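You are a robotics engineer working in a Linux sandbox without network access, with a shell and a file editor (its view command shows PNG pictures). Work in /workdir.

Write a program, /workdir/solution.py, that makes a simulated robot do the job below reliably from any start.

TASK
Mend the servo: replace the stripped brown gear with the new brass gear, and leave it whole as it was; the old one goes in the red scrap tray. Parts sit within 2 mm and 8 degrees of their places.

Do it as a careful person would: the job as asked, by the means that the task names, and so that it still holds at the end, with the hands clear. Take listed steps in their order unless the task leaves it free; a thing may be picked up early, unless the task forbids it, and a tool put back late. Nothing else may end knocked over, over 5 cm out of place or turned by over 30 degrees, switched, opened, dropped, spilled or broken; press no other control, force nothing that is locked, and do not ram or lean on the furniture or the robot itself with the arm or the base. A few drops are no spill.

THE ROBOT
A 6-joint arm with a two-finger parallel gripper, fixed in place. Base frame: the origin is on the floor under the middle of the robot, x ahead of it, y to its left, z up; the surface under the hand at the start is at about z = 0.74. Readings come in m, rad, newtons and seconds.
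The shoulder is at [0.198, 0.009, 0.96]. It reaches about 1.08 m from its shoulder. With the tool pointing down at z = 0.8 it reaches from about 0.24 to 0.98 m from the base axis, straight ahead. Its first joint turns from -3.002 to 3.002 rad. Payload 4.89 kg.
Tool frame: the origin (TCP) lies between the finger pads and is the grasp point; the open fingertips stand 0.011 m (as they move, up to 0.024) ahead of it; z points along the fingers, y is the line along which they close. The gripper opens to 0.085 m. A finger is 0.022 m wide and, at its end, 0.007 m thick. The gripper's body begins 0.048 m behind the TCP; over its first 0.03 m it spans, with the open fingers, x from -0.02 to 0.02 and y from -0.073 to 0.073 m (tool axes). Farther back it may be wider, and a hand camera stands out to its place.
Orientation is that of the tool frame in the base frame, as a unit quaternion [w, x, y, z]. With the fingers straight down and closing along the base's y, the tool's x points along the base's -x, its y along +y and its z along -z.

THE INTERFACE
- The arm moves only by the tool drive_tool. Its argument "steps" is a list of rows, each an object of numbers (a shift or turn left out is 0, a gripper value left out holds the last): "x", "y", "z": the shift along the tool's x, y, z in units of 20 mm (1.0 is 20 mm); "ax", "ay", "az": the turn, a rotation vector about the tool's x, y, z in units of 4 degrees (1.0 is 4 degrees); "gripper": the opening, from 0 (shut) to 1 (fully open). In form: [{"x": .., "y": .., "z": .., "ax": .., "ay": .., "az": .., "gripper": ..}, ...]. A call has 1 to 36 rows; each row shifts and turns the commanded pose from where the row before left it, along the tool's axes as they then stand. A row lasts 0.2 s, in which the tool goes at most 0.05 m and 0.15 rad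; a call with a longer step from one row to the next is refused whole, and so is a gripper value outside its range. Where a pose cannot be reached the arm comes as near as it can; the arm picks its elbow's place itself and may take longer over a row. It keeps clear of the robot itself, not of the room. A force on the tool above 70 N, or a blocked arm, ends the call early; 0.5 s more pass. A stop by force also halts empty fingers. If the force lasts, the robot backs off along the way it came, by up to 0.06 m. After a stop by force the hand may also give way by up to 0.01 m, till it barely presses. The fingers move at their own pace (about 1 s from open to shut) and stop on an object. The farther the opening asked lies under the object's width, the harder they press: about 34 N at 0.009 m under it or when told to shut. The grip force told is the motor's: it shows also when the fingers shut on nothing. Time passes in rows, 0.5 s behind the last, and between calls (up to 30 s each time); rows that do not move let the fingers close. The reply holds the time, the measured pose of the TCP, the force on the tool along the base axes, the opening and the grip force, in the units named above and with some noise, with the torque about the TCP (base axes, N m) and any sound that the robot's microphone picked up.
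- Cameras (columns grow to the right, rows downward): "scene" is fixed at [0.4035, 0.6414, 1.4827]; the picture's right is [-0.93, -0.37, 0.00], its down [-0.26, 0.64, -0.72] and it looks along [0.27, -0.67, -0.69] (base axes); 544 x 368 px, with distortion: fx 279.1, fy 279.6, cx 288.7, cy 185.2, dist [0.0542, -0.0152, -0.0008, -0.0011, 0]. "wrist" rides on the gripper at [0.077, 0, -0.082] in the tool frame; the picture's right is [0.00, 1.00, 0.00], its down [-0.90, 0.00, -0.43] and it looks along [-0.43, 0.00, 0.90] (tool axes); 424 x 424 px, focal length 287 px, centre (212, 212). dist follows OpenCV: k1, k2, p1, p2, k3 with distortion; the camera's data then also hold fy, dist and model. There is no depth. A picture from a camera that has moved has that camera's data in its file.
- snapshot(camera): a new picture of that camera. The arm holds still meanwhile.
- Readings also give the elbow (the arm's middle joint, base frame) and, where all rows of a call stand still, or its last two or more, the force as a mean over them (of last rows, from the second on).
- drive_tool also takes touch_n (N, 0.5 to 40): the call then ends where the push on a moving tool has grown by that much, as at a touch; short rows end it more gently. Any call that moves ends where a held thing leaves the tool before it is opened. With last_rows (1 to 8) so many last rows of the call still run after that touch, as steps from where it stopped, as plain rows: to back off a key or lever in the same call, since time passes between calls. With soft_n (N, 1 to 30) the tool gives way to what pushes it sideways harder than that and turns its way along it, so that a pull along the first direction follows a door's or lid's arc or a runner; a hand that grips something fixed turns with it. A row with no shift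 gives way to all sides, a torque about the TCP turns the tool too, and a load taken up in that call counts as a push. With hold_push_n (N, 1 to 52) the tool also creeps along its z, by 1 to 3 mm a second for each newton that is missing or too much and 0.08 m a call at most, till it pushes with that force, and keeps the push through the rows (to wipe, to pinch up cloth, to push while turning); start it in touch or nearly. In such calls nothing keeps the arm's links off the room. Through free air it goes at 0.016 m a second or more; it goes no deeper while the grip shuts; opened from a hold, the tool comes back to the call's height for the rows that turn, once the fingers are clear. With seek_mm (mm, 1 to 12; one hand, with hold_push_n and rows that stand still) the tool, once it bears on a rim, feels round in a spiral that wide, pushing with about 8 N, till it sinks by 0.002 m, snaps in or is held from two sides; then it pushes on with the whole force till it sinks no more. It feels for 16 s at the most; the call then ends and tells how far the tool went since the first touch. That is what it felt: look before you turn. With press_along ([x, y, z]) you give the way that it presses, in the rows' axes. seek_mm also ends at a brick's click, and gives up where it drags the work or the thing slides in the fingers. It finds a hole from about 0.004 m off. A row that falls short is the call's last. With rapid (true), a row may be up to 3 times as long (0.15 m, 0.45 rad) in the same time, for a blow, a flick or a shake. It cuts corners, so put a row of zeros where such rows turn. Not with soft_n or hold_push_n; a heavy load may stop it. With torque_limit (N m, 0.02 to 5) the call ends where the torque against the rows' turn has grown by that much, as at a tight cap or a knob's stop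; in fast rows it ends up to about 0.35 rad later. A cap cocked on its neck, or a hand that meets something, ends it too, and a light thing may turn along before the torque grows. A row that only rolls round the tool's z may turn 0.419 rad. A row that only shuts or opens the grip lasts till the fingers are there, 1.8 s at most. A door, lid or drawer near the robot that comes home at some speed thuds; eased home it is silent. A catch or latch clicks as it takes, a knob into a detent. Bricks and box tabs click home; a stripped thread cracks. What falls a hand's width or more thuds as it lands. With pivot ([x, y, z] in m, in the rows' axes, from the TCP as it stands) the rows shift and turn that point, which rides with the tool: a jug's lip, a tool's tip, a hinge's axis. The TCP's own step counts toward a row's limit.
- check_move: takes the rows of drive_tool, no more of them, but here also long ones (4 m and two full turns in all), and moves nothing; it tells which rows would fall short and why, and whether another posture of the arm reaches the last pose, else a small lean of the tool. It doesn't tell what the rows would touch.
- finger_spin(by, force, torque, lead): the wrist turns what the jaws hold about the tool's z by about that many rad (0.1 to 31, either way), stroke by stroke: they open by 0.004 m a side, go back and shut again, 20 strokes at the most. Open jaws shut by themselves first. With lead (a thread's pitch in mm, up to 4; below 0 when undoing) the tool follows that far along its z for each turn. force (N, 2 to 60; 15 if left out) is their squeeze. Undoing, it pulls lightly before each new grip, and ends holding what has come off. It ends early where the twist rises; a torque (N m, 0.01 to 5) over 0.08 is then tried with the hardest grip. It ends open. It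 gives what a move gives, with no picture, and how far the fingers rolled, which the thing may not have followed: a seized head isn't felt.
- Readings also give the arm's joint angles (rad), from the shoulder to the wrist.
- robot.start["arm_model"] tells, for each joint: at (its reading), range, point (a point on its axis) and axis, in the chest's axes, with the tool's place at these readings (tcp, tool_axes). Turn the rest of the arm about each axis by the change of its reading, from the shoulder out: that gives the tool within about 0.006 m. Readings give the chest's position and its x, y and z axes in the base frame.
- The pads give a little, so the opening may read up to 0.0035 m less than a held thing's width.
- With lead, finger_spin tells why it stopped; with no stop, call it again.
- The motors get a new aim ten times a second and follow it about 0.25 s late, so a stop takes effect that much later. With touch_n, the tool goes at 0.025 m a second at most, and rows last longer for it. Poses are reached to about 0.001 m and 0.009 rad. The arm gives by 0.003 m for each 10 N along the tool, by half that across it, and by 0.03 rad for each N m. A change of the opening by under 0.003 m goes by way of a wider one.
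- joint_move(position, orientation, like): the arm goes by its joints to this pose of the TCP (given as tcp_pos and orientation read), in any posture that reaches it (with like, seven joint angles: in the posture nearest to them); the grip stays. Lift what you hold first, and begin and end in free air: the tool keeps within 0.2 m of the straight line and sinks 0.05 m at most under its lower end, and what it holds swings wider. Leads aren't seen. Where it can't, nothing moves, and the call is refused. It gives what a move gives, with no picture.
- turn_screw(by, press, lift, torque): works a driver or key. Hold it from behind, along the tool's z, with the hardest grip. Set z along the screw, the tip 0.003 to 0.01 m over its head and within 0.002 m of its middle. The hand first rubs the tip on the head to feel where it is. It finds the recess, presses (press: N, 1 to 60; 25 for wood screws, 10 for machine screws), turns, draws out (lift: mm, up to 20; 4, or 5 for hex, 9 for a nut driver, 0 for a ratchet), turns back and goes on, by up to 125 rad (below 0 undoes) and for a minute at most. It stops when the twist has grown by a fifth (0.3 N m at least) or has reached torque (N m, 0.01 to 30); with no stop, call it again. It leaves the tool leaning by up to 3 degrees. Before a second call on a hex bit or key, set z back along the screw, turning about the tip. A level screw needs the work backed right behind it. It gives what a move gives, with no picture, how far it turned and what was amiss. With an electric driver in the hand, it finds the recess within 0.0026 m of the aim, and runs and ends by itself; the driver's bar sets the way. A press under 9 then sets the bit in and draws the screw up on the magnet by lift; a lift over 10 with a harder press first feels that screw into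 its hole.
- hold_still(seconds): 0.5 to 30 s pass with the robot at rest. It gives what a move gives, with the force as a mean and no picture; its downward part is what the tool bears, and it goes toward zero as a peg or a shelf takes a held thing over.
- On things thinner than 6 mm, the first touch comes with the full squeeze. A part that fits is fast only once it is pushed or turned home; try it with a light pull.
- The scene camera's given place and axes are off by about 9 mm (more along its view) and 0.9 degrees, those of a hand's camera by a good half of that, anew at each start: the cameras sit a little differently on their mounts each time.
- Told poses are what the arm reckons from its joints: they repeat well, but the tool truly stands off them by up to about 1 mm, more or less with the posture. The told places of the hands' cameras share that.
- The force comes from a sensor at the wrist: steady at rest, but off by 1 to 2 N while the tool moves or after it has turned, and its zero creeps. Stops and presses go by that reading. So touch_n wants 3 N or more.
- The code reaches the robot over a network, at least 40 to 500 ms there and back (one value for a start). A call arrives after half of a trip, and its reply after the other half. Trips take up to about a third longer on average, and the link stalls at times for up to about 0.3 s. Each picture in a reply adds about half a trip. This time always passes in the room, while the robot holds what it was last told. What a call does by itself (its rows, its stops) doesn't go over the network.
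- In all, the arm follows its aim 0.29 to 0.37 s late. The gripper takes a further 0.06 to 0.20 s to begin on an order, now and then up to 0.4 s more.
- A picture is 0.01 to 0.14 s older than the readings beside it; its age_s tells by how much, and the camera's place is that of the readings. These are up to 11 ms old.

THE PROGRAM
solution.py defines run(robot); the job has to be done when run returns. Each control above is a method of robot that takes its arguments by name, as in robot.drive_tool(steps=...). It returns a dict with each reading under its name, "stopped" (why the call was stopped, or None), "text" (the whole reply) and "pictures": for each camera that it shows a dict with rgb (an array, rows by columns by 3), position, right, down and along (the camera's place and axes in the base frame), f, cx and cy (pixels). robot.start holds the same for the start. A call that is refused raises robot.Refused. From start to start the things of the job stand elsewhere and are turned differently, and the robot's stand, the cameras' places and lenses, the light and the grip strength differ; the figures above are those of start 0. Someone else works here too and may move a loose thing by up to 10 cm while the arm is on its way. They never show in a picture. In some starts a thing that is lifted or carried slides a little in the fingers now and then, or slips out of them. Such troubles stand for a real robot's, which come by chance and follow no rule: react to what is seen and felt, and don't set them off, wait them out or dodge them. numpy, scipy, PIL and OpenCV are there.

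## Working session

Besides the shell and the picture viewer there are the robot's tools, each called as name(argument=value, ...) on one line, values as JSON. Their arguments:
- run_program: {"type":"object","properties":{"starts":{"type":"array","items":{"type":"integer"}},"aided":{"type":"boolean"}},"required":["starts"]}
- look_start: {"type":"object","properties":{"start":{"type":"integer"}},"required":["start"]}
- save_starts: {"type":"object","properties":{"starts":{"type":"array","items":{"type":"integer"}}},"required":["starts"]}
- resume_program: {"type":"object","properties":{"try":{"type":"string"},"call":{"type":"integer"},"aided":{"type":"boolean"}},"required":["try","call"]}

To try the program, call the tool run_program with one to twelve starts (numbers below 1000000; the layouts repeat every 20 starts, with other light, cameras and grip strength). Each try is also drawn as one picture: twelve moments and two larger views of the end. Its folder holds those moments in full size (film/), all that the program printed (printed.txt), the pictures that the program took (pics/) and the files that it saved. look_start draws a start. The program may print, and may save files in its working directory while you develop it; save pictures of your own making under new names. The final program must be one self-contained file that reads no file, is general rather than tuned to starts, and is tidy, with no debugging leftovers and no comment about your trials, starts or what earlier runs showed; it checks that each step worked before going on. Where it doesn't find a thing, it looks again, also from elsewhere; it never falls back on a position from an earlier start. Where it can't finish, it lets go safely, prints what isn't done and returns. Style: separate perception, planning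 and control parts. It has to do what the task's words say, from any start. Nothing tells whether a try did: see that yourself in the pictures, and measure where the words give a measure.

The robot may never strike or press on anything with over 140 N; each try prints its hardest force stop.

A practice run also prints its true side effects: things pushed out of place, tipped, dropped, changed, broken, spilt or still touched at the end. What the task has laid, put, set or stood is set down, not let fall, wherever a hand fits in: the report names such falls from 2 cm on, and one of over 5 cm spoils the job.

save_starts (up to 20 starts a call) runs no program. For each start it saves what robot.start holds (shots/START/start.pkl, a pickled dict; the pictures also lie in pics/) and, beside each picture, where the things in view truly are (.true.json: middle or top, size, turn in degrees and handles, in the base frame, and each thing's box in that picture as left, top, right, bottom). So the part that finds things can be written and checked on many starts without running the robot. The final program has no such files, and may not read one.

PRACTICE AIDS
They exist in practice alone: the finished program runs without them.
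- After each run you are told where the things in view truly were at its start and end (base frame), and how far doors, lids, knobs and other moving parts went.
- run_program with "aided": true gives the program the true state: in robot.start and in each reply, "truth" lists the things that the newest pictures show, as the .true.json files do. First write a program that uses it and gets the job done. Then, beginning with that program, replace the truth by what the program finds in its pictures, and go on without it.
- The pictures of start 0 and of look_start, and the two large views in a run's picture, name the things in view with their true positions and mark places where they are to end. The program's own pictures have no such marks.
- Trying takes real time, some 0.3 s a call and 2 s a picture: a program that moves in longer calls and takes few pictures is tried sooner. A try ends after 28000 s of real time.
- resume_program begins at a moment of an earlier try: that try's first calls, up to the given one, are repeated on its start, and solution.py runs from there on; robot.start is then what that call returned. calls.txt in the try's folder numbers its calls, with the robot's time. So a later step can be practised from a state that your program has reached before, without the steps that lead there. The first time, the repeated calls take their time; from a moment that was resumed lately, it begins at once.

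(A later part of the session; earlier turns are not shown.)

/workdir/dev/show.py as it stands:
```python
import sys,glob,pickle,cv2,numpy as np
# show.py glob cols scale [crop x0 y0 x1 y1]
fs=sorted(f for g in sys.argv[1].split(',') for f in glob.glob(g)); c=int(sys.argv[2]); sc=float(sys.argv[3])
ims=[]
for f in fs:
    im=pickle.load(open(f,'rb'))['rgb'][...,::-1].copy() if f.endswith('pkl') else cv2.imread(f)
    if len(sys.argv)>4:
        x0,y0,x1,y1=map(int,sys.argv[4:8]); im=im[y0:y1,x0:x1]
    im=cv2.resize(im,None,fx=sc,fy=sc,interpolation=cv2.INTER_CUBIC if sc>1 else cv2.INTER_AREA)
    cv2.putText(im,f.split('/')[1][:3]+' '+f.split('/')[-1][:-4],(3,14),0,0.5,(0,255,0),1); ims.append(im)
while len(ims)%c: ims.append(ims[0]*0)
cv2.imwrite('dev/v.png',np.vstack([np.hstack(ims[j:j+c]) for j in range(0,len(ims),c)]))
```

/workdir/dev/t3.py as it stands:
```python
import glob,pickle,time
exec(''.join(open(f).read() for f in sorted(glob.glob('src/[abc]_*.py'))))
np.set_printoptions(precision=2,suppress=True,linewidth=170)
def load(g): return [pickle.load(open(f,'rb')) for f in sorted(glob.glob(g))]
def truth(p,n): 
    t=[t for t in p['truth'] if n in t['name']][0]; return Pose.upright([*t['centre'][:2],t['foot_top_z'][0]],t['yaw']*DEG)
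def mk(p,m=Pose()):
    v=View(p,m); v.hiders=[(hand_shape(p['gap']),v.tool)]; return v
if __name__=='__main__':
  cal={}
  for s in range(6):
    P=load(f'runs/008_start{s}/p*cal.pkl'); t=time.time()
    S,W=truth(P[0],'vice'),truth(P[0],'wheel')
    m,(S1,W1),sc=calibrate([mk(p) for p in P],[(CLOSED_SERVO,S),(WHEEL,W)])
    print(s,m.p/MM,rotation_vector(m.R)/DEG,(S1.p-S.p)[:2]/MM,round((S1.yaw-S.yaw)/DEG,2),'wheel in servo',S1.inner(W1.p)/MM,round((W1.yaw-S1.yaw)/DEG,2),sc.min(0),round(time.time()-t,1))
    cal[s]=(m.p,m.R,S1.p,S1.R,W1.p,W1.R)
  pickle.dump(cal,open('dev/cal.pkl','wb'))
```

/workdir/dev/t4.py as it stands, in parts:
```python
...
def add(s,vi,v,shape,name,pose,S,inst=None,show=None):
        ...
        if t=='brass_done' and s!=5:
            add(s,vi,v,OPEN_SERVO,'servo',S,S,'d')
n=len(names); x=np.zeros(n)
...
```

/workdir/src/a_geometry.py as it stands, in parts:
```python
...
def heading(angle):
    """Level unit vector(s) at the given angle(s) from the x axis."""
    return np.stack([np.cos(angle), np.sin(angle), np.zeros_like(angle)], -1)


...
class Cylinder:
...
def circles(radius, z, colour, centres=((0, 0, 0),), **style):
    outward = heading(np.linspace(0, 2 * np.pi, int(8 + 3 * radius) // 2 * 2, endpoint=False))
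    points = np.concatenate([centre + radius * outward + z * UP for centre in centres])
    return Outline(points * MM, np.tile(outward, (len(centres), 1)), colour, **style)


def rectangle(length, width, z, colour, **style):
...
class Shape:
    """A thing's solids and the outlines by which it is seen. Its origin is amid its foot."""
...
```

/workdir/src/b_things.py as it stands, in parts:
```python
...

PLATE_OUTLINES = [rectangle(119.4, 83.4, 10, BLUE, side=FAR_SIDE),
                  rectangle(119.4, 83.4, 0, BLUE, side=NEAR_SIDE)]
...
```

View /workdir/dev/v.png

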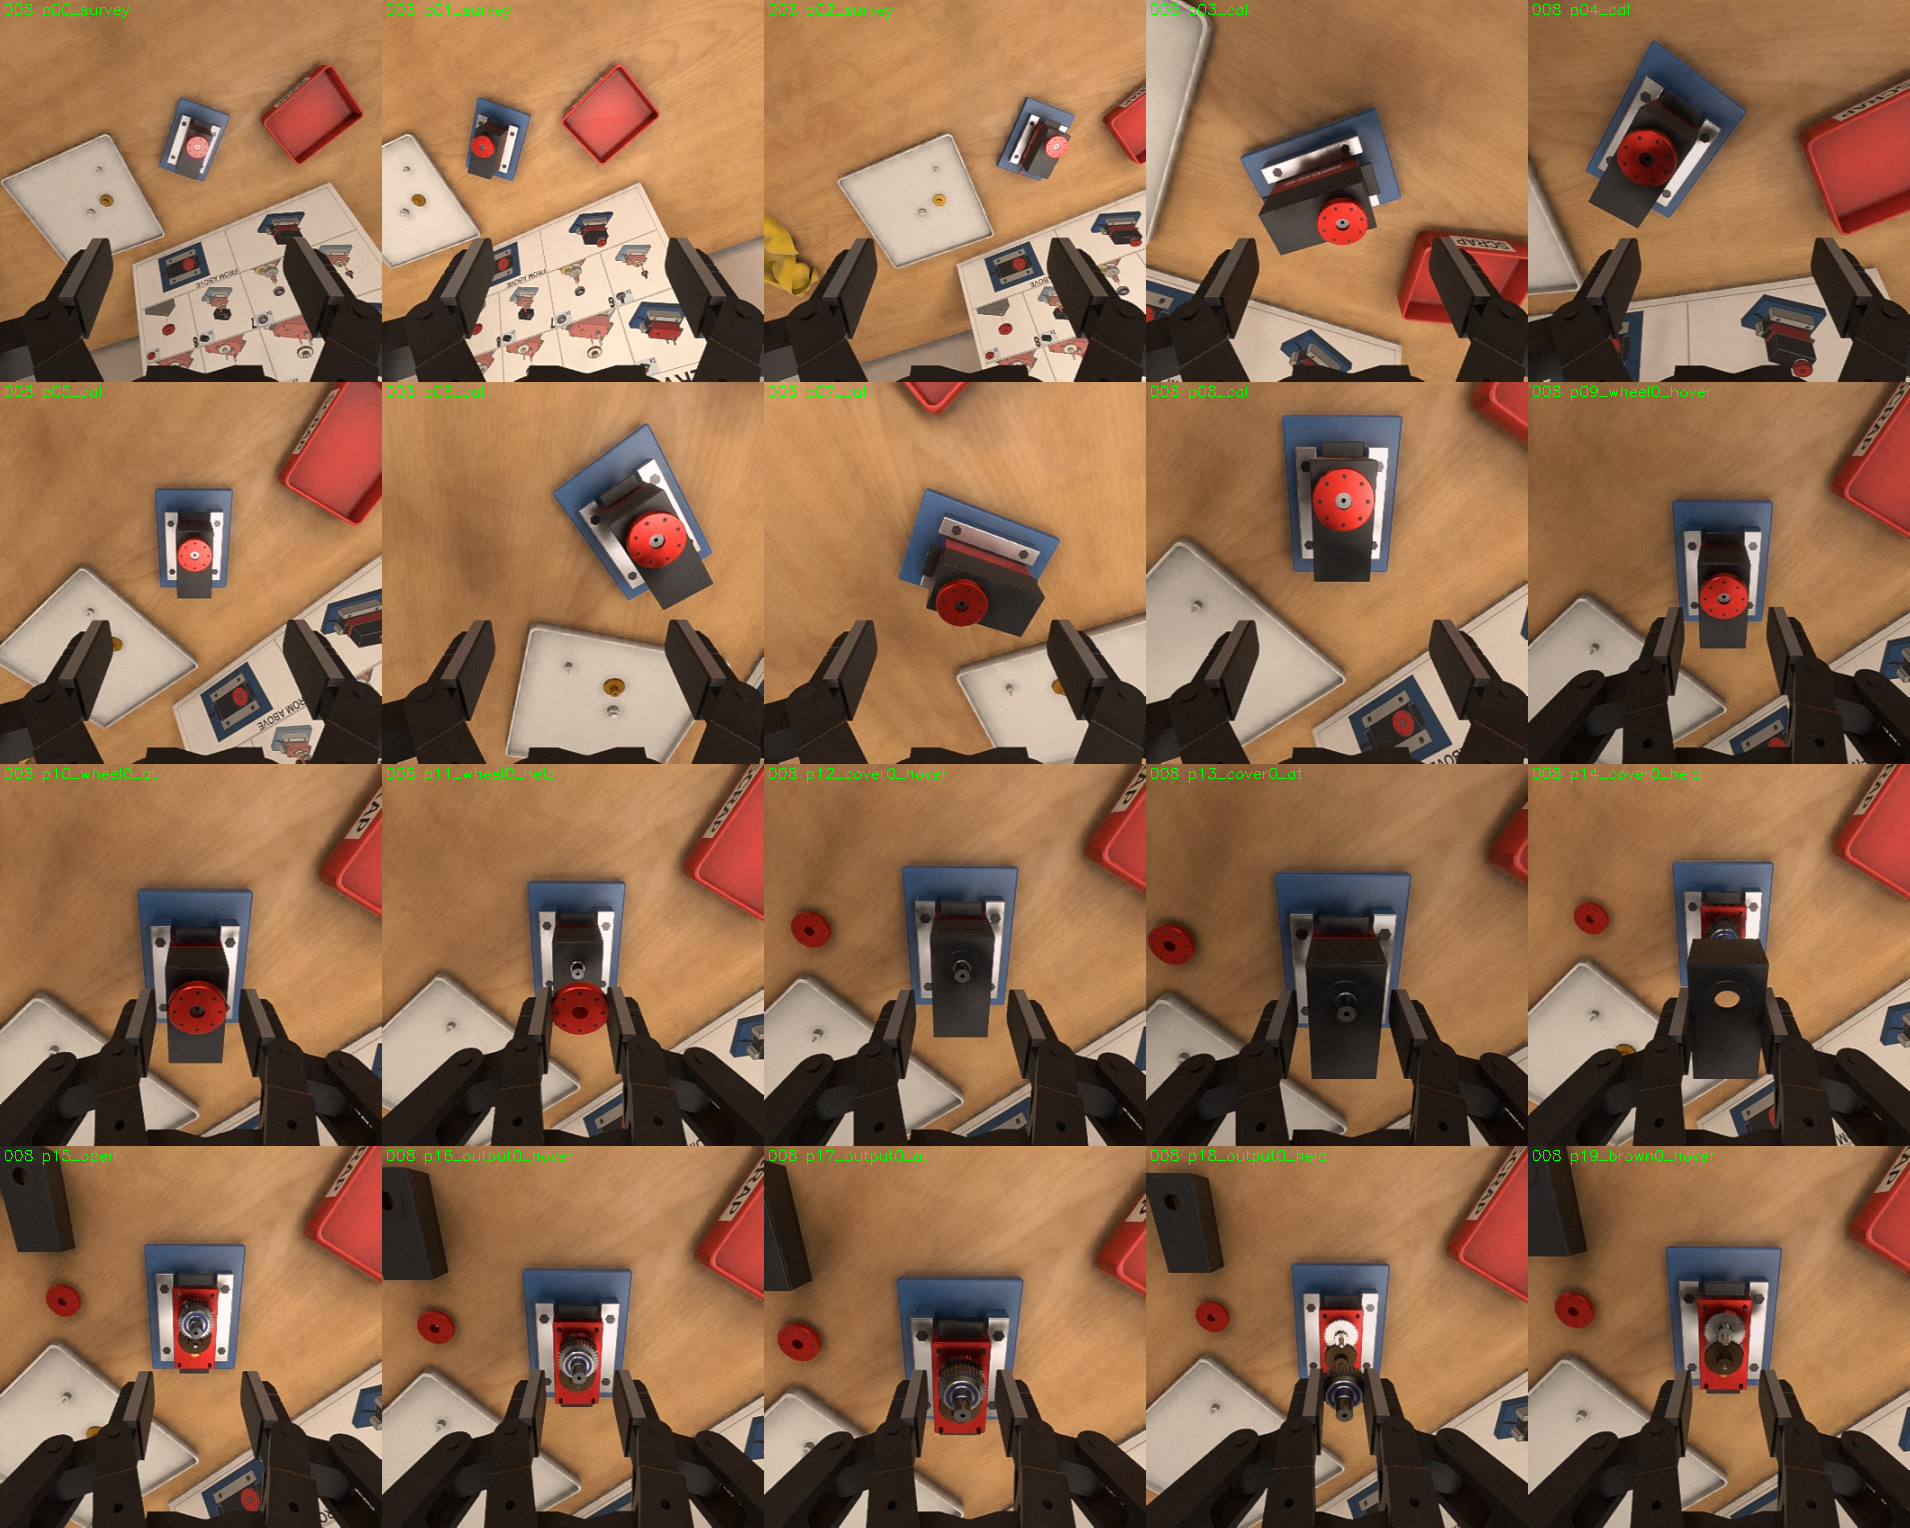

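```bash
cd /workdir && python dev/show.py "runs/008_start0/p2[0-9]*.pkl,runs/008_start0/p3[0568]*.pkl,runs/008_start0/p41*.pkl,runs/009_start16/p0*.pkl" 5 1.5 90 150 340 400
```

```text
(no output)
```

View /workdir/dev/v.png

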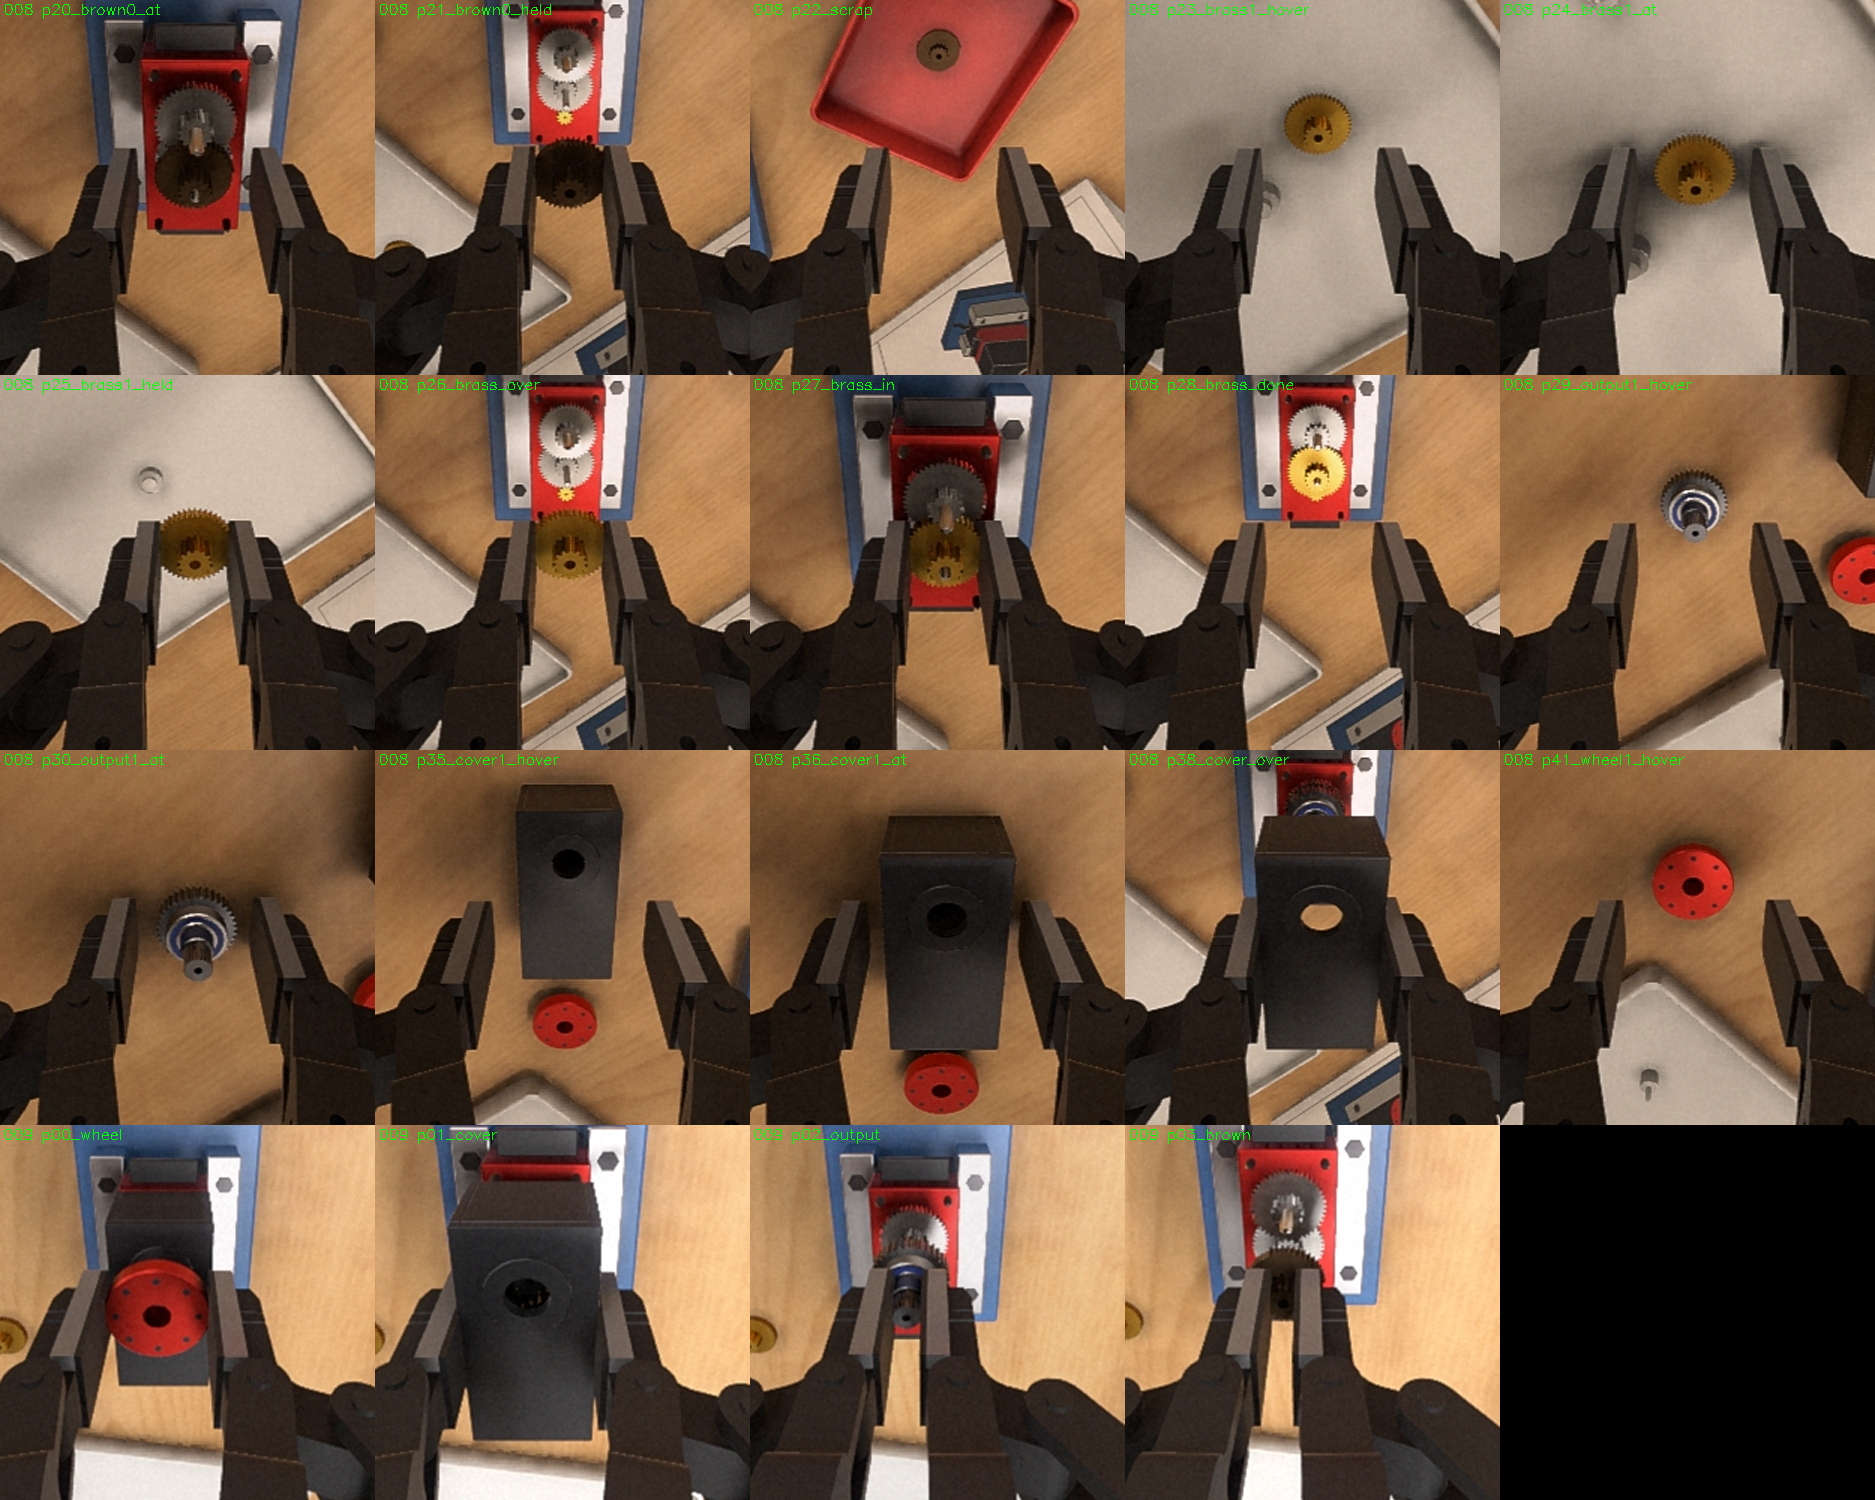

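```bash
cd /workdir && sed -n 1,16p runs/008_start1/log.txt | cut -c1-170; cat runs/008_start1/printed.txt | cut -c1-250; cat runs/008_start4/printed.txt | cut -c1-250; cat runs/008_start5/printed.txt | cut -c1-250; ls shots/0 shots/0/*; python - <<'E'
import json,glob
d=json.load(open(glob.glob('shots/0/**/*scene.true.json',recursive=True)[0]))
print(json.dumps(d)[:3500])
E
```

```text
wheel0 shut p 655.9 -345.7 848.9 cz 848.5 F -2.0 9.8 4.3 Tz 0.01 gap 30.0 gf 38.5  
   rel 27.6 [-0.2  0.2 19.9] -122.0 0 [0.6559, -0.3457, 0.8489] 0.03
HEARD pop 29.5
   rel 29.5 [-0.1 -0.1 19.5] -122.0 0 [0.6561, -0.346, 0.8635] 0.03
   rel 30.6 [-0.2  0.2 19.3] -122.0 0 [0.6559, -0.3457, 0.8853] 0.03
   rel 32.6 [ 0.2  0.1 19.2] -122.0 0 [0.5348, -0.3121, 0.8852] 0.03
   rel 34.5 [ 0.8 -1.1 28.7] -96.0 0 [0.5345, -0.3123, 0.7737] 0.0
   rel 35.7 [ 0.8 -1.1 28.7] -96.0 0 [0.5345, -0.3123, 0.7737] 0.0
put p 534.5 -312.3 773.7 cz 773.7 F 0.4 -0.2 0.4 Tz 0.02 gap 0.0 gf 28.5 stopped in row 3: TOUCH 
cover0 shut p 647.2 -359.2 824.5 cz 825.0 F 0.8 -0.3 -0.0 Tz 0.01 gap 34.0 gf 38.8  
   rel 47.2 [ 0.1 -0.3 16.5] -122.0 0 [0.6472, -0.3592, 0.8245] 0.034
HEARD pop 49.1
   rel 49.1 [ 0.3 -0.2 16.9] -122.0 0 [0.647, -0.3593, 0.8399] 0.034
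   rel 50.4 [-0.1  0.1 16.3] -122.0 0 [0.647, -0.3589, 0.8843] 0.034
   rel 52.6 [ 0.2  0.5 19.8] -122.0 1 [0.4925, -0.3809, 0.8848] 0.034
REBASE [-0.0004 -0.0002 -0.001 ]
34.5 SLIDE red servo wheel [ 1.  -1.4  8.8] tilt 0
52.6 SLIDE black gear cover [0.1 0.8 3.3] tilt 1
brass:0.808 gear:0.808 servo:0.829 output:0.819 second:0.803 bearing:0.816 brown:0.75 first:0.798
39.2 SLIDE red servo wheel [-0.1  0.  -1.6] tilt 0
89.4 SLIDE grey output gear [-0.2 -0.3  3.3] tilt 0
brass:0.808 gear:0.808 servo:0.829 output:0.819 second:0.803 bearing:0.816 brown:0.75 first:0.798
115.8 MOVED new brass gear [ 0.673 -0.438  0.746] [ 0.719 -0.447  0.746] 172.0 0 tcp [0.672, -0.4393, 0.7946]
117.2 MOVED new brass gear [ 0.719 -0.447  0.746] [ 0.761 -0.455  0.746] 168.0 0 tcp [0.7491, -0.4541, 0.7946]
121.0 MOVED new brass gear [ 0.761 -0.455  0.746] [ 0.751 -0.457  0.746] 167.0 0 tcp [0.7497, -0.4544, 0.7677]
140.8 MOVED new brass gear [ 0.579 -0.274  0.823] [ 0.584 -0.362  0.747] -99.0 133 tcp [0.5779, -0.2701, 0.8439]
brass:0.747 gear:0.808 servo:0.829 output:0.819 second:0.803 bearing:0.816 brown:0.75 first:0.798
shots/0/start.pkl

shots/0:
pics
start.pkl

shots/0/pics:
000_scene.json
000_scene.png
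000_scene.true.json
000_wrist.json
000_wrist.png
000_wrist.true.json
{"time_s": 0.0, "things": [{"name": "servo in its vice", "centre": [0.589, -0.279, 0.779], "size": [0.12, 0.084, 0.078], "yaw": -44.0, "tilt": 0, "foot_top_z": [0.74, 0.818], "box": [321, 153, 353, 177]}, {"name": "new brass gear", "centre": [0.622, -0.472, 0.75], "size": [0.023, 0.022, 0.012], "yaw": 102.0, "tilt": 0, "foot_top_z": [0.744, 0.756]}, {"name": "black gear cover", "centre": [0.589, -0.279, 0.808], "size": [0.068, 0.034, 0.028], "yaw": -44.0, "tilt": 0, "foot_top_z": [0.794, 0.822], "box": [330, 146, 347, 162]}, {"name": "red servo wheel", "centre": [0.578, -0.268, 0.829], "size": [0.03, 0.03, 0.01], "yaw": -44.0, "tilt": 0, "foot_top_z": [0.824, 0.834], "box": [337, 148, 344, 154]}, {"name": "scrap tray", "top": [0.631, -0.096, 0.744], "size": [0.114, 0.094], "yaw": -72.0}]}
```

```bash
cd /workdir && python - <<'E'
import json,glob,numpy as np,pickle
for s in range(20):
    T={}
    for f in glob.glob(f'shots/{s}/pics/*.true.json'):
        for t in json.load(open(f))['things']: T[t['name']]=t
    S=np.array(T['servo in its vice']['centre'][:2]); y=T['servo in its vice']['yaw']; az=np.degrees(np.arctan2(S[1]-0.009,S[0]-0.198))
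    u=(S-[.198,.009]); r=np.linalg.norm(u); u/=r; v=np.array([-u[1],u[0]])
    f=lambda p:(np.array([(p[:2]-S)@u,(p[:2]-S)@v])*1000).round().astype(int)
    print(s,S,'r',round(r,2),'az',round(az),'yaw-az',round(y-az),{k[:9]:(f(t.get('centre',t.get('top'))).tolist(),round(t['yaw']-az)) for k,t in T.items() if k[:3] not in('ser','bla','red')})
p=pickle.load(open('runs/008_start0/p00_survey.pkl','rb')); print([t['name'] for t in p['truth']]); print({k:v for k,v in p.items() if k not in('rgb','truth')})
st=pickle.load(open('shots/0/start.pkl','rb')); print({k:v for k,v in st.items() if k not in('pictures','text')})
E
```

```text
0 [ 0.589 -0.279] r 0.49 az -36 yaw-az -8 {'new brass': ([141, -136], 138), 'scrap tra': ([-75, 172], -36)}
1 [ 0.647 -0.359] r 0.58 az -39 yaw-az -83 {'new brass': ([110, -228], -93), 'scrap tra': ([-143, 112], -37), 'white ser': ([133, -225], -58)}Traceback (most recent call last):
  File "<stdin>", line 9, in <module>
KeyError: 'yaw'
```

View /workdir/dev/m_scene10.png

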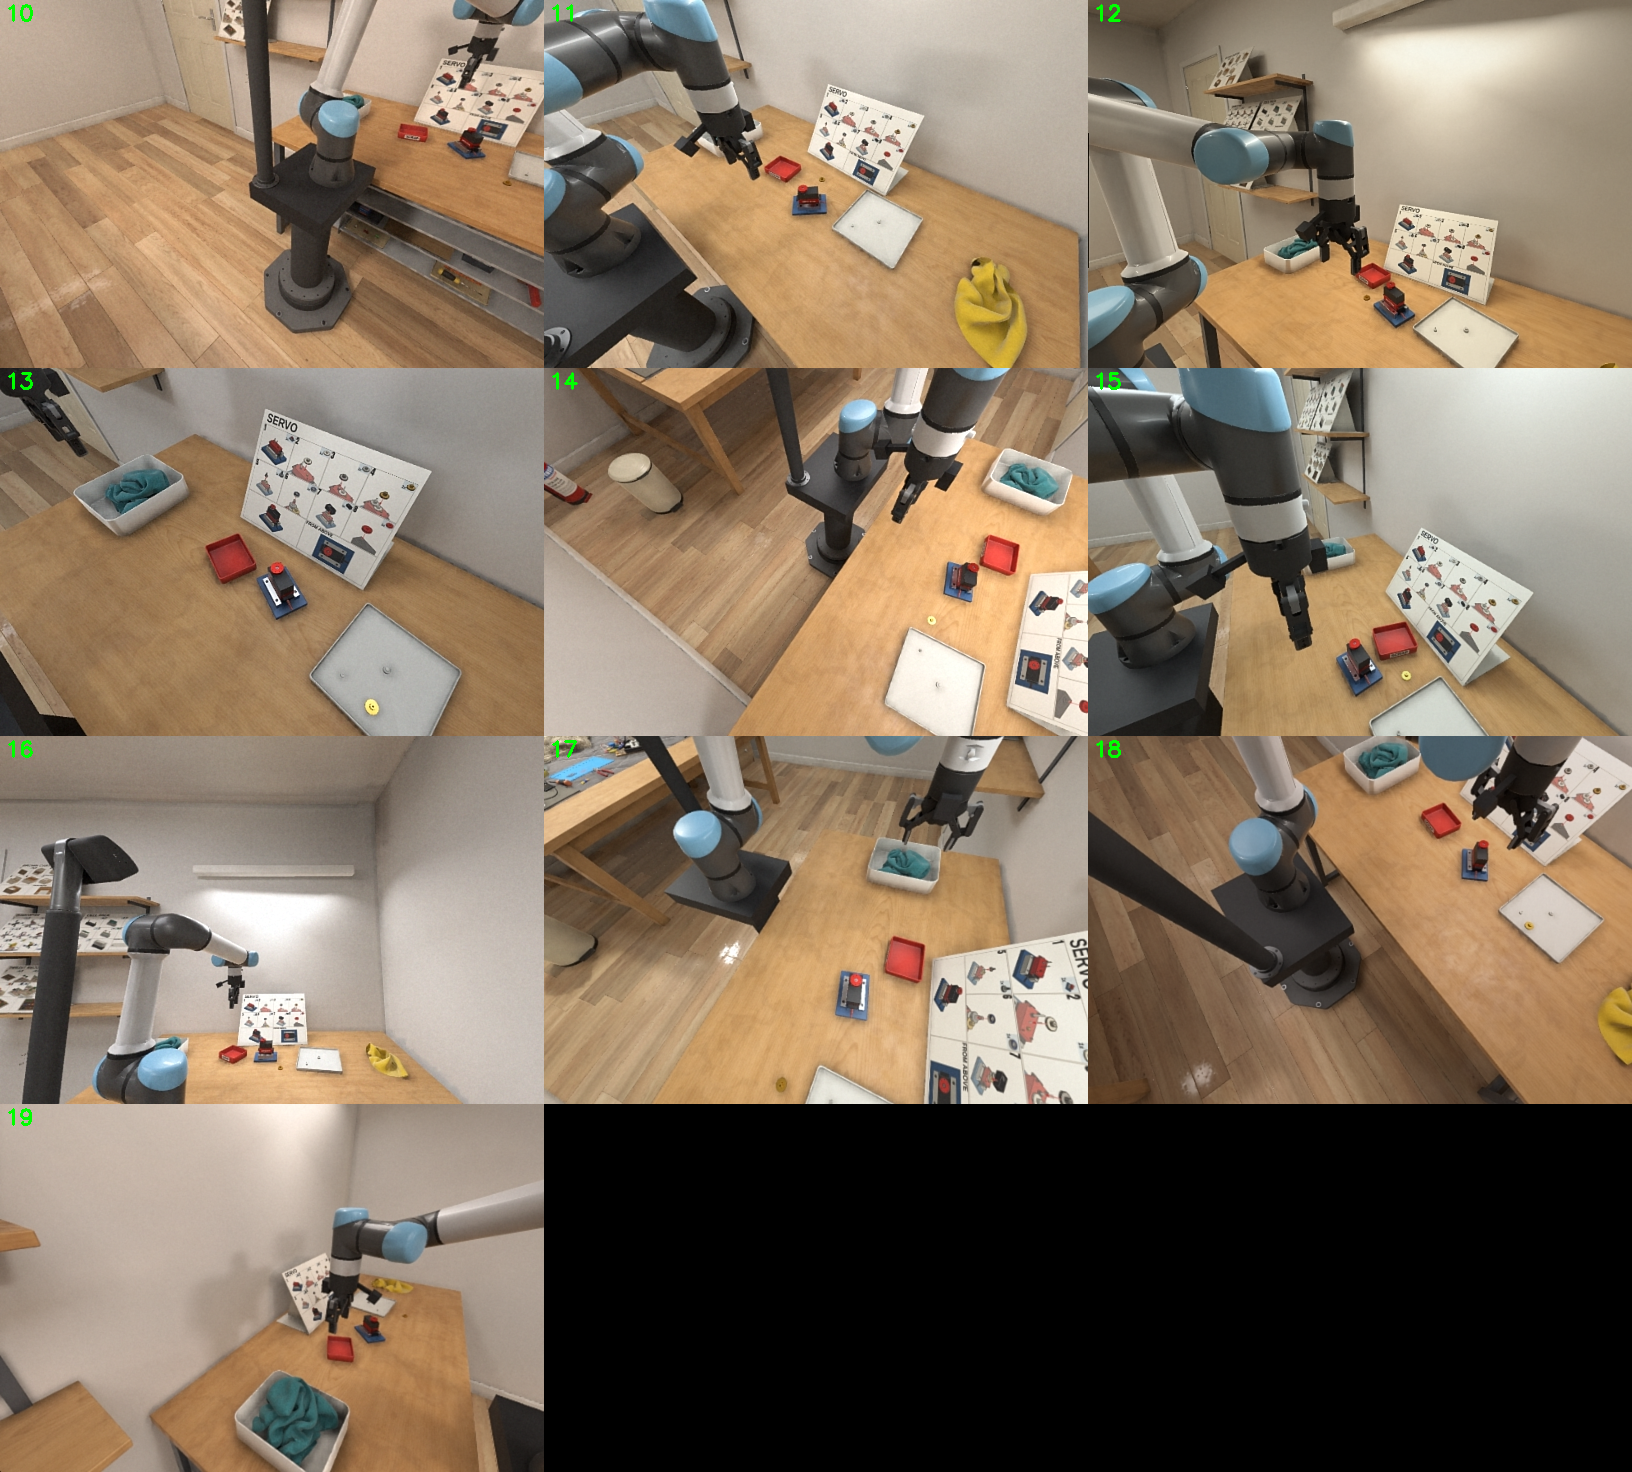

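```bash
cd /workdir && python - <<'E'
import json,glob,numpy as np,pickle
for s in range(20):
    T={}
    for f in glob.glob(f'shots/{s}/pics/*.true.json'):
        for t in json.load(open(f))['things']: T[t['name']]=t
    S=np.array(T['servo in its vice']['centre'][:2]); y=T['servo in its vice']['yaw']; az=np.degrees(np.arctan2(S[1]-0.009,S[0]-0.198))
    u=(S-[.198,.009]); r=np.linalg.norm(u); u/=r; v=np.array([-u[1],u[0]])
    f=lambda p:(np.array([(p[:2]-S)@u,(p[:2]-S)@v])*1000).round().astype(int)
    st=pickle.load(open(f'shots/{s}/start.pkl','rb'))
    print(s,S,'r',round(r,2),'az',round(az),'yaw-az',round(y-az),{k[:5]:(f(t.get('centre',t.get('top'))).tolist(),round(t.get('yaw',0)-az)) for k,t in T.items() if k[:3] not in('ser','bla','red','tea','yel')},st['tcp_pos'],st['joint angles'][0],st['joint angles'][-1],st['arm_model']['joints'][0]['point'] if 'joints' in st['arm_model'] else '')
p=pickle.load(open('runs/008_start0/p00_survey.pkl','rb')); print([t['name'] for t in p['truth']]); print({k:v for k,v in p.items() if k not in('rgb','truth')})
st=pickle.load(open('shots/0/start.pkl','rb')); print({k:v for k,v in st.items() if k not in('pictures','text')})
E
```

```text
0 [ 0.589 -0.279] r 0.49 az -36 yaw-az -8 {'new b': ([141, -136], 138), 'scrap': ([-75, 172], -36)} [0.2258, -0.4989, 1.0338] -1.508 -1.506 
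1 [ 0.647 -0.359] r 0.58 az -39 yaw-az -83 {'new b': ([110, -228], -93), 'scrap': ([-143, 112], -37), 'white': ([133, -225], -58)} [0.4139, -0.4651, 1.0843] -1.152 -1.154 
2 [ 0.679 -0.308] r 0.58 az -33 yaw-az -28 {'new b': ([-135, 30], -48), 'scrap': ([-205, 184], -44), 'white': ([-398, 478], 33)} [0.5292, 0.1846, 0.9933] 0.106 0.106 
3 [0.271 0.493] r 0.49 az 81 yaw-az -125 {'new b': ([124, -27], -187), 'white': ([100, -257], -78)} [0.391, 0.3668, 1.0216] 0.562 0.562 
4 [0.407 0.586] r 0.61 az 70 yaw-az -89 {'new b': ([-3, -246], -70), 'scrap': ([-82, 185], -57), 'white': ([-235, 571], 20)} [0.098, 0.6019, 1.0763] 1.285 1.285 
5 [ 0.578 -0.268] r 0.47 az -36 yaw-az -42 {'new b': ([177, -81], 210), 'scrap': ([91, 103], 211)} [0.201, -0.4416, 1.0075] -1.555 -1.555 
6 [0.323 0.546] r 0.55 az 77 yaw-az -70 {'scrap': ([5, 167], -57), 'white': ([-107, 522], 13)} [0.0582, 0.5272, 1.0203] 1.318 1.318 
7 [0.338 0.6  ] r 0.61 az 77 yaw-az -102 {'new b': ([48, -199], -190), 'scrap': ([-18, 152], -77)} [0.2878, 0.3754, 1.0767] 0.717 0.716 
8 [0.248 0.634] r 0.63 az 85 yaw-az -93 {'new b': ([-118, -89], -142), 'scrap': ([-250, -67], 5), 'white': ([-114, 500], 5)} [-0.1042, 0.5507, 1.0853] 1.625 1.625 
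9 [ 0.677 -0.277] r 0.56 az -31 yaw-az -54 {'new b': ([60, -191], -17), 'scrap': ([-73, 166], -49), 'white': ([-316, 495], 31)} [0.6148, 0.0805, 1.0355] -0.098 -0.098 
10 [0.372 0.566] r 0.58 az 73 yaw-az -114 {'new b': ([-95, -198], -236), 'scrap': ([-66, 210], -57), 'white': ([83, -253], -73)} [0.2669, 0.5759, 0.9969] 1.005 1.005 
11 [ 0.534 -0.283] r 0.45 az -41 yaw-az -7 {'new b': ([63, 127], 218), 'scrap': ([-90, 208], -43), 'white': ([213, -122], -49)} [0.3778, -0.2353, 1.0] -0.984 -0.984 
12 [ 0.661 -0.272] r 0.54 az -31 yaw-az -77 {'new b': ([-60, 102], -12), 'scrap': ([7, 210], -72)} [0.3896, -0.3022, 1.0548] -1.047 -1.047 
13 [ 0.634 -0.299] r 0.53 az -35 yaw-az -80 {'new b': ([101, -283], 9), 'scrap': ([-104, 131], -78), 'white': ([-342, 443], 35)} [0.5328, 0.2005, 0.9967] 0.138 0.138 
14 [ 0.605 -0.206] r 0.46 az -28 yaw-az -47 {'new b': ([55, -160], 42), 'scrap': ([-9, 180], -54)} [0.3532, -0.2933, 1.0803] -1.115 -1.115 
15 [ 0.526 -0.296] r 0.45 az -43 yaw-az -41 {'new b': ([133, 17], 178), 'scrap': ([79, 110], 30), 'white': ([221, -118], -46)} [0.4001, -0.3785, 1.081] -1.105 -1.107 
16 [0.289 0.577] r 0.58 az 81 yaw-az -80 {'new b': ([-81, -94], -189), 'scrap': ([-7, 180], -116)} [0.1208, 0.5301, 1.0296] 1.203 1.203 
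17 [0.274 0.509] r 0.51 az 81 yaw-az -71 {'new b': ([-66, -250], -125), 'scrap': ([96, 165], -81), 'white': ([-30, 536], 9)} [-0.0573, 0.577, 1.0185] 1.543 1.543 
18 [ 0.632 -0.257] r 0.51 az -32 yaw-az -102 {'new b': ([113, -236], -118), 'scrap': ([-83, 197], -66)} [0.4464, -0.3331, 1.1004] -0.977 -0.977 
19 [ 0.552 -0.391] r 0.53 az -48 yaw-az 4 {'scrap': ([-89, 171], -18), 'white': ([-374, 409], 48)} [0.5701, -0.0203, 1.002] -0.305 -0.305 
['servo in its vice', 'new brass gear', 'grey output gear', 'black gear cover', 'red servo wheel', 'scrap tray', 'red scrap tray', 'servo leaflet', 'white servo tray']
{'position': array([ 0.4916, -0.2344,  1.1611]), 'right': array([ 4.253e-01,  9.050e-01, -6.000e-04]), 'down': array([ 0.816 , -0.3832,  0.4329]), 'along': array([ 0.3915, -0.1846, -0.9015]), 'f': 286.8, 'cx': 212.0, 'cy': 212.0, 'age_s': 0.12, 'tcp': [0.5615, -0.2673, 1.0802], 'q': [0.002, 0.217, 0.976, -0.001], 'tag': 'survey', 'gap': 0.0851}
{'stopped': None, 'clock': 0.0, 'tcp_pos': [0.2258, -0.4989, 1.0338], 'orientation': [0.0, 0.0, 1.0, 0.0], 'ft_force': [0.0, 0.0, 0.0], 'wrist_torque': [0.0, 0.0, 0.0], 'finger_gap': 0.0851, 'grasp_force': 0.0, 'joint angles': [-1.508, 0.075, 0.0, 1.775, 1.85, 1.571, -1.506], 'elbow': [0.069, -0.0309, 1.3841], 'chest position': [-0.0001, 0.0002, 0.9599], 'chest axes': [[1.0, 0.0, 0.0], [0.0, 1.0, 0.0], [0.0, 0.0, 1.0]], 'arm_model': {'at': [-1.50744, 0.07418, 0.0, 1.77552, 1.84987, 1.5708, -1.50709], 'range': [[-2.96706, 2.96706], [-1.65806, 1.95477], [0.0, 0.0], [0.03491, 2.86234], [-1.15192, 4.76475], [-2.96706, 2.96706], [-3.05433, 3.05433]], 'point': [[0.06, 0.0, 0.0], [0.1977, 0.0087, 0.0], [0.1977, 0.0087, 0.0], [0.069, -0.031, 0.4238], [0.0928, -0.4071, 0.3159], [0.2196, -0.3991, 0.3159], [0.2259, -0.4989, 0.2159]], 'axis':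 [[0.0, 0.0, 1.0], [0.998, 0.0633, 0.0], [0.0, 0.0, 0.0], [0.998, 0.0633, 0.0], [-0.998, -0.0633, 0.0], [-0.0633, 0.998, 0.0], [0.0, 0.0, -1.0]], 'slides': [False, False, False, False, False, False, False], 'tcp': [0.2259, -0.4989, 0.0738], 'tool_axes': [[-1.0, 0.0004, 0.0], [0.0004, 1.0, 0.0], [0.0, 0.0, -1.0]]}}
```

```bash
cd /workdir && python - <<'E'
s=open('src/b_things.py').read()
a=s.index('PLATE_OUTLINES =')
s=s[:a]+'''PLATE_OUTLINE = rectangle(119.5, 83.5, 12, BLUE)
VICE_SOLIDS = [Box((-59, 59), (-41, 41), (0, 11.5)), Box((-41, 41), (-31, 31), (0, 30)),
               Box((-43, 43), (-15, 15), (0, 51)), Box((-33, 33), (-16, 16), (0, 53)),
               Box((-29, 14), (-12, 12), (54, 62))]
OUTPUT_X, MIDDLE_X = -16.0, 1.0

OPEN_SERVO = Shape(VICE_SOLIDS + [Box((-29, 14), (-12, 12), (54, 67)), Box((-19, 3), (-3, 3), (54, 78))],
                   [PLATE_OUTLINE, rectangle(67.5, 33.5, 53.5, RED, side=FAR_SIDE)], 2 * np.pi)
CLOSED_SERVO = Shape(VICE_SOLIDS + [Box((-34, 34), (-17, 17), (54, 81))], [PLATE_OUTLINE], np.pi)
SCRAP_TRAY = Shape([Box((-58, 58), (y, y + 2), (0, 29)) for y in (-48, 46)]
                   + [Box((x, x + 2), (-48, 48), (0, 29)) for x in (-58, 56)],
                   [rectangle(120, 100, 30, RED, side=FAR_SIDE, blur=1.5),
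                    rectangle(118, 98, 0, RED, side=NEAR_SIDE, blur=2)], np.pi)
TRAY_FLOOR = 4 * MM

WHEEL = Shape([Cylinder(14, (4.5, 8.8)), Cylinder(7, (0, 4.5))],
              [circles(0.9, 10, NOT_RED, 11.5 * heading(np.arange(8) * 45 * DEG), share=2),
               circles(15, 9.1, RED, side=FAR_SIDE, blur=1), circles(14.5, 3.4, RED, side=NEAR_SIDE, blur=2)],
              45 * DEG)
COVER = Shape([Box((-33.5, 33.5), (-16.5, 16.5), (0, 27))],
              [rectangle(67.7, 33.7, 27.5, ANY, side=FAR_SIDE), rectangle(68.4, 34.4, 0.6, ANY, side=NEAR_SIDE),
               circles(5.2, 28.6, ANY, [(OUTPUT_X, 0, 0)], blur=1, share=0.5)], 2 * np.pi)
OUTPUT_GEAR = Shape([Cylinder(11, (0, 5.2)), Cylinder(9, (6, 10.2)), Cylinder(5, (11, 16)), Cylinder(4, (16, 23.6))],
                    [circles(1.0, 23.9, DARK, blur=0.3), circles(8.25, 10.6, BLUE), circles(6.3, 10.4, NOT_BLUE, share=0.5),
                     circles(12.3, 5.4, ANY, side=FAR_SIDE, blur=2), circles(12.3, 0, ANY, side=NEAR_SIDE, blur=2)])
GEAR = Shape([Cylinder(10.5, (0, 3.5)), Cylinder(4.5, (3.5, 11.6))],
             [circles(1.5, 12, DARK, blur=0.3, share=0.7),
              circles(12, 4, ANY, side=FAR_SIDE, blur=1.5), circles(12, 0, ANY, side=NEAR_SIDE, blur=1.5)])


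'''
open('src/b_things.py','w').write(s)
s=open('dev/t4.py').read()
s=s.replace("            add(s,vi,v,OPEN_SERVO,'servo',S,S,'d')","            add(s,vi,v,OPEN_SERVO,'servo',S,S,'d'); add(s,vi,v,GEAR,'gear',seat(MIDDLE_X,62),S,'d')\n        if t in('brown0_hover','brown0_at'): add(s,vi,v,GEAR,'gear',seat(MIDDLE_X,62),S,'b')")
open('dev/t4.py','w').write(s)
E
python dev/t3.py; python dev/t4.py 0.001; python dev/show.py "runs/008_start[0-4]/p23*.pkl,runs/008_start[0-4]/p24*.pkl,runs/008_start[0-4]/p28*.pkl" 6 2.6 150 190 270 310
```

```text
0 [ -3.96  -1.1  -10.06] [-0.16  0.12  0.21] [ 0.32 -0.45] -0.32 wheel in servo [-16.01  -0.05  84.  ] 0.01 [0.96 0.94] 1.2
1 [1.41 0.14 2.77] [-0.17  0.09 -0.34] [ 0.58 -0.33] -0.07 wheel in servo [-16.    -0.04  84.  ] -0.01 [0.96 0.94] 1.1
2 [ 0.18 -5.07  0.37] [-0.3   0.2  -0.22] [-0.57  0.31] 0.11 wheel in servo [-15.81   0.04  84.  ] 0.02 [0.96 0.94] 1.2
3 [-0.72 -2.56  7.09] [-0.18  0.09 -0.05] [-0.93  0.54] -0.08 wheel in servo [-16.04   0.17  84.  ] 0.03 [0.95 0.95] 1.2
4 [ 1.96  0.09 -4.21] [-0.41 -0.19  0.05] [-0.02  0.16] -0.23 wheel in servo [-15.88  -0.05  84.  ] 0.03 [0.96 0.96] 1.2
5 [ 4.55 -1.42 -4.38] [-0.44 -0.13 -0.14] [-0.18 -0.29] -0.37 wheel in servo [-15.99  -0.    84.  ] 0.0 [0.97 0.96] 1.2
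low 2 19 gear 0.57
low 3 20 gear 0.56
low 4 19 gear 0.59
cover o0 grow -0.03±0.01; cover o0 z -0.05±0.04; cover o1 grow 0.05±0.03; cover o1 z 0.47±0.08; cover o2 grow -0.19±0.03; cover o2 z 0.60±0.09; cover pos0 -0.16±0.05; cover pos1 0.02±0.04; f0 0.00±0.00; f1 0.00±0.00; f2 0.00±0.00; f3 0.00±0.00; f4 0.00±0.00; f5 0.00±0.00; gear o0 grow -0.06±0.03; gear o0 z -0.44±0.25; gear o1 grow 0.41±0.10; gear o1 z -0.81±0.30; gear o2 grow 0.29±0.13; gear o2 z 0.44±0.42; gear pos0 -0.17±0.17; gear pos1 -0.18±0.05; m0r0 0.13±0.03; m0r1 -0.03±0.04; m0r2 -0.04±0.08; m1r0 0.11±0.02; m1r1 -0.07±0.04; m1r2 -0.04±0.08; m2r0 0.05±0.02; m2r1 0.04±0.04; m2r2 0.01±0.08; m3r0 0.10±0.02; m3r1 0.02±0.04; m3r2 0.09±0.08; m4r0 0.06±0.03; m4r1 -0.01±0.04; m4r2 0.01±0.08; m5r0 0.15±0.03; m5r1 -0.02±0.04; m5r2 0.03±0.08; output o0 grow -0.00±0.01; output o0 z -0.10±0.10; output o1 grow -0.00±0.02; output o1 z 0.03±0.11; output o2 grow 0.01±0.02; output o2 z -0.03±0.12; output o3 grow 0.10±0.12; output o3 z 0.01±0.31; output o4 grow 0.07±0.12; output o4 z 0.03±0.34; output pos0 0.18±0.08; output pos1 0.00±0.04; servo o0 grow 0.20±0.02; servo o0 z -0.45±0.06; servo o1 grow -0.02±0.01; servo o1 z -0.39±0.05; wheel o0 grow 0.01±0.00; wheel o1 grow 0.03±0.02; wheel o1 z -0.04±0.06; wheel o2 grow -0.11±0.06; wheel o2 z 0.02±0.19; wheel pos0 -0.01±0.05; wheel pos1 0.02±0.04
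```

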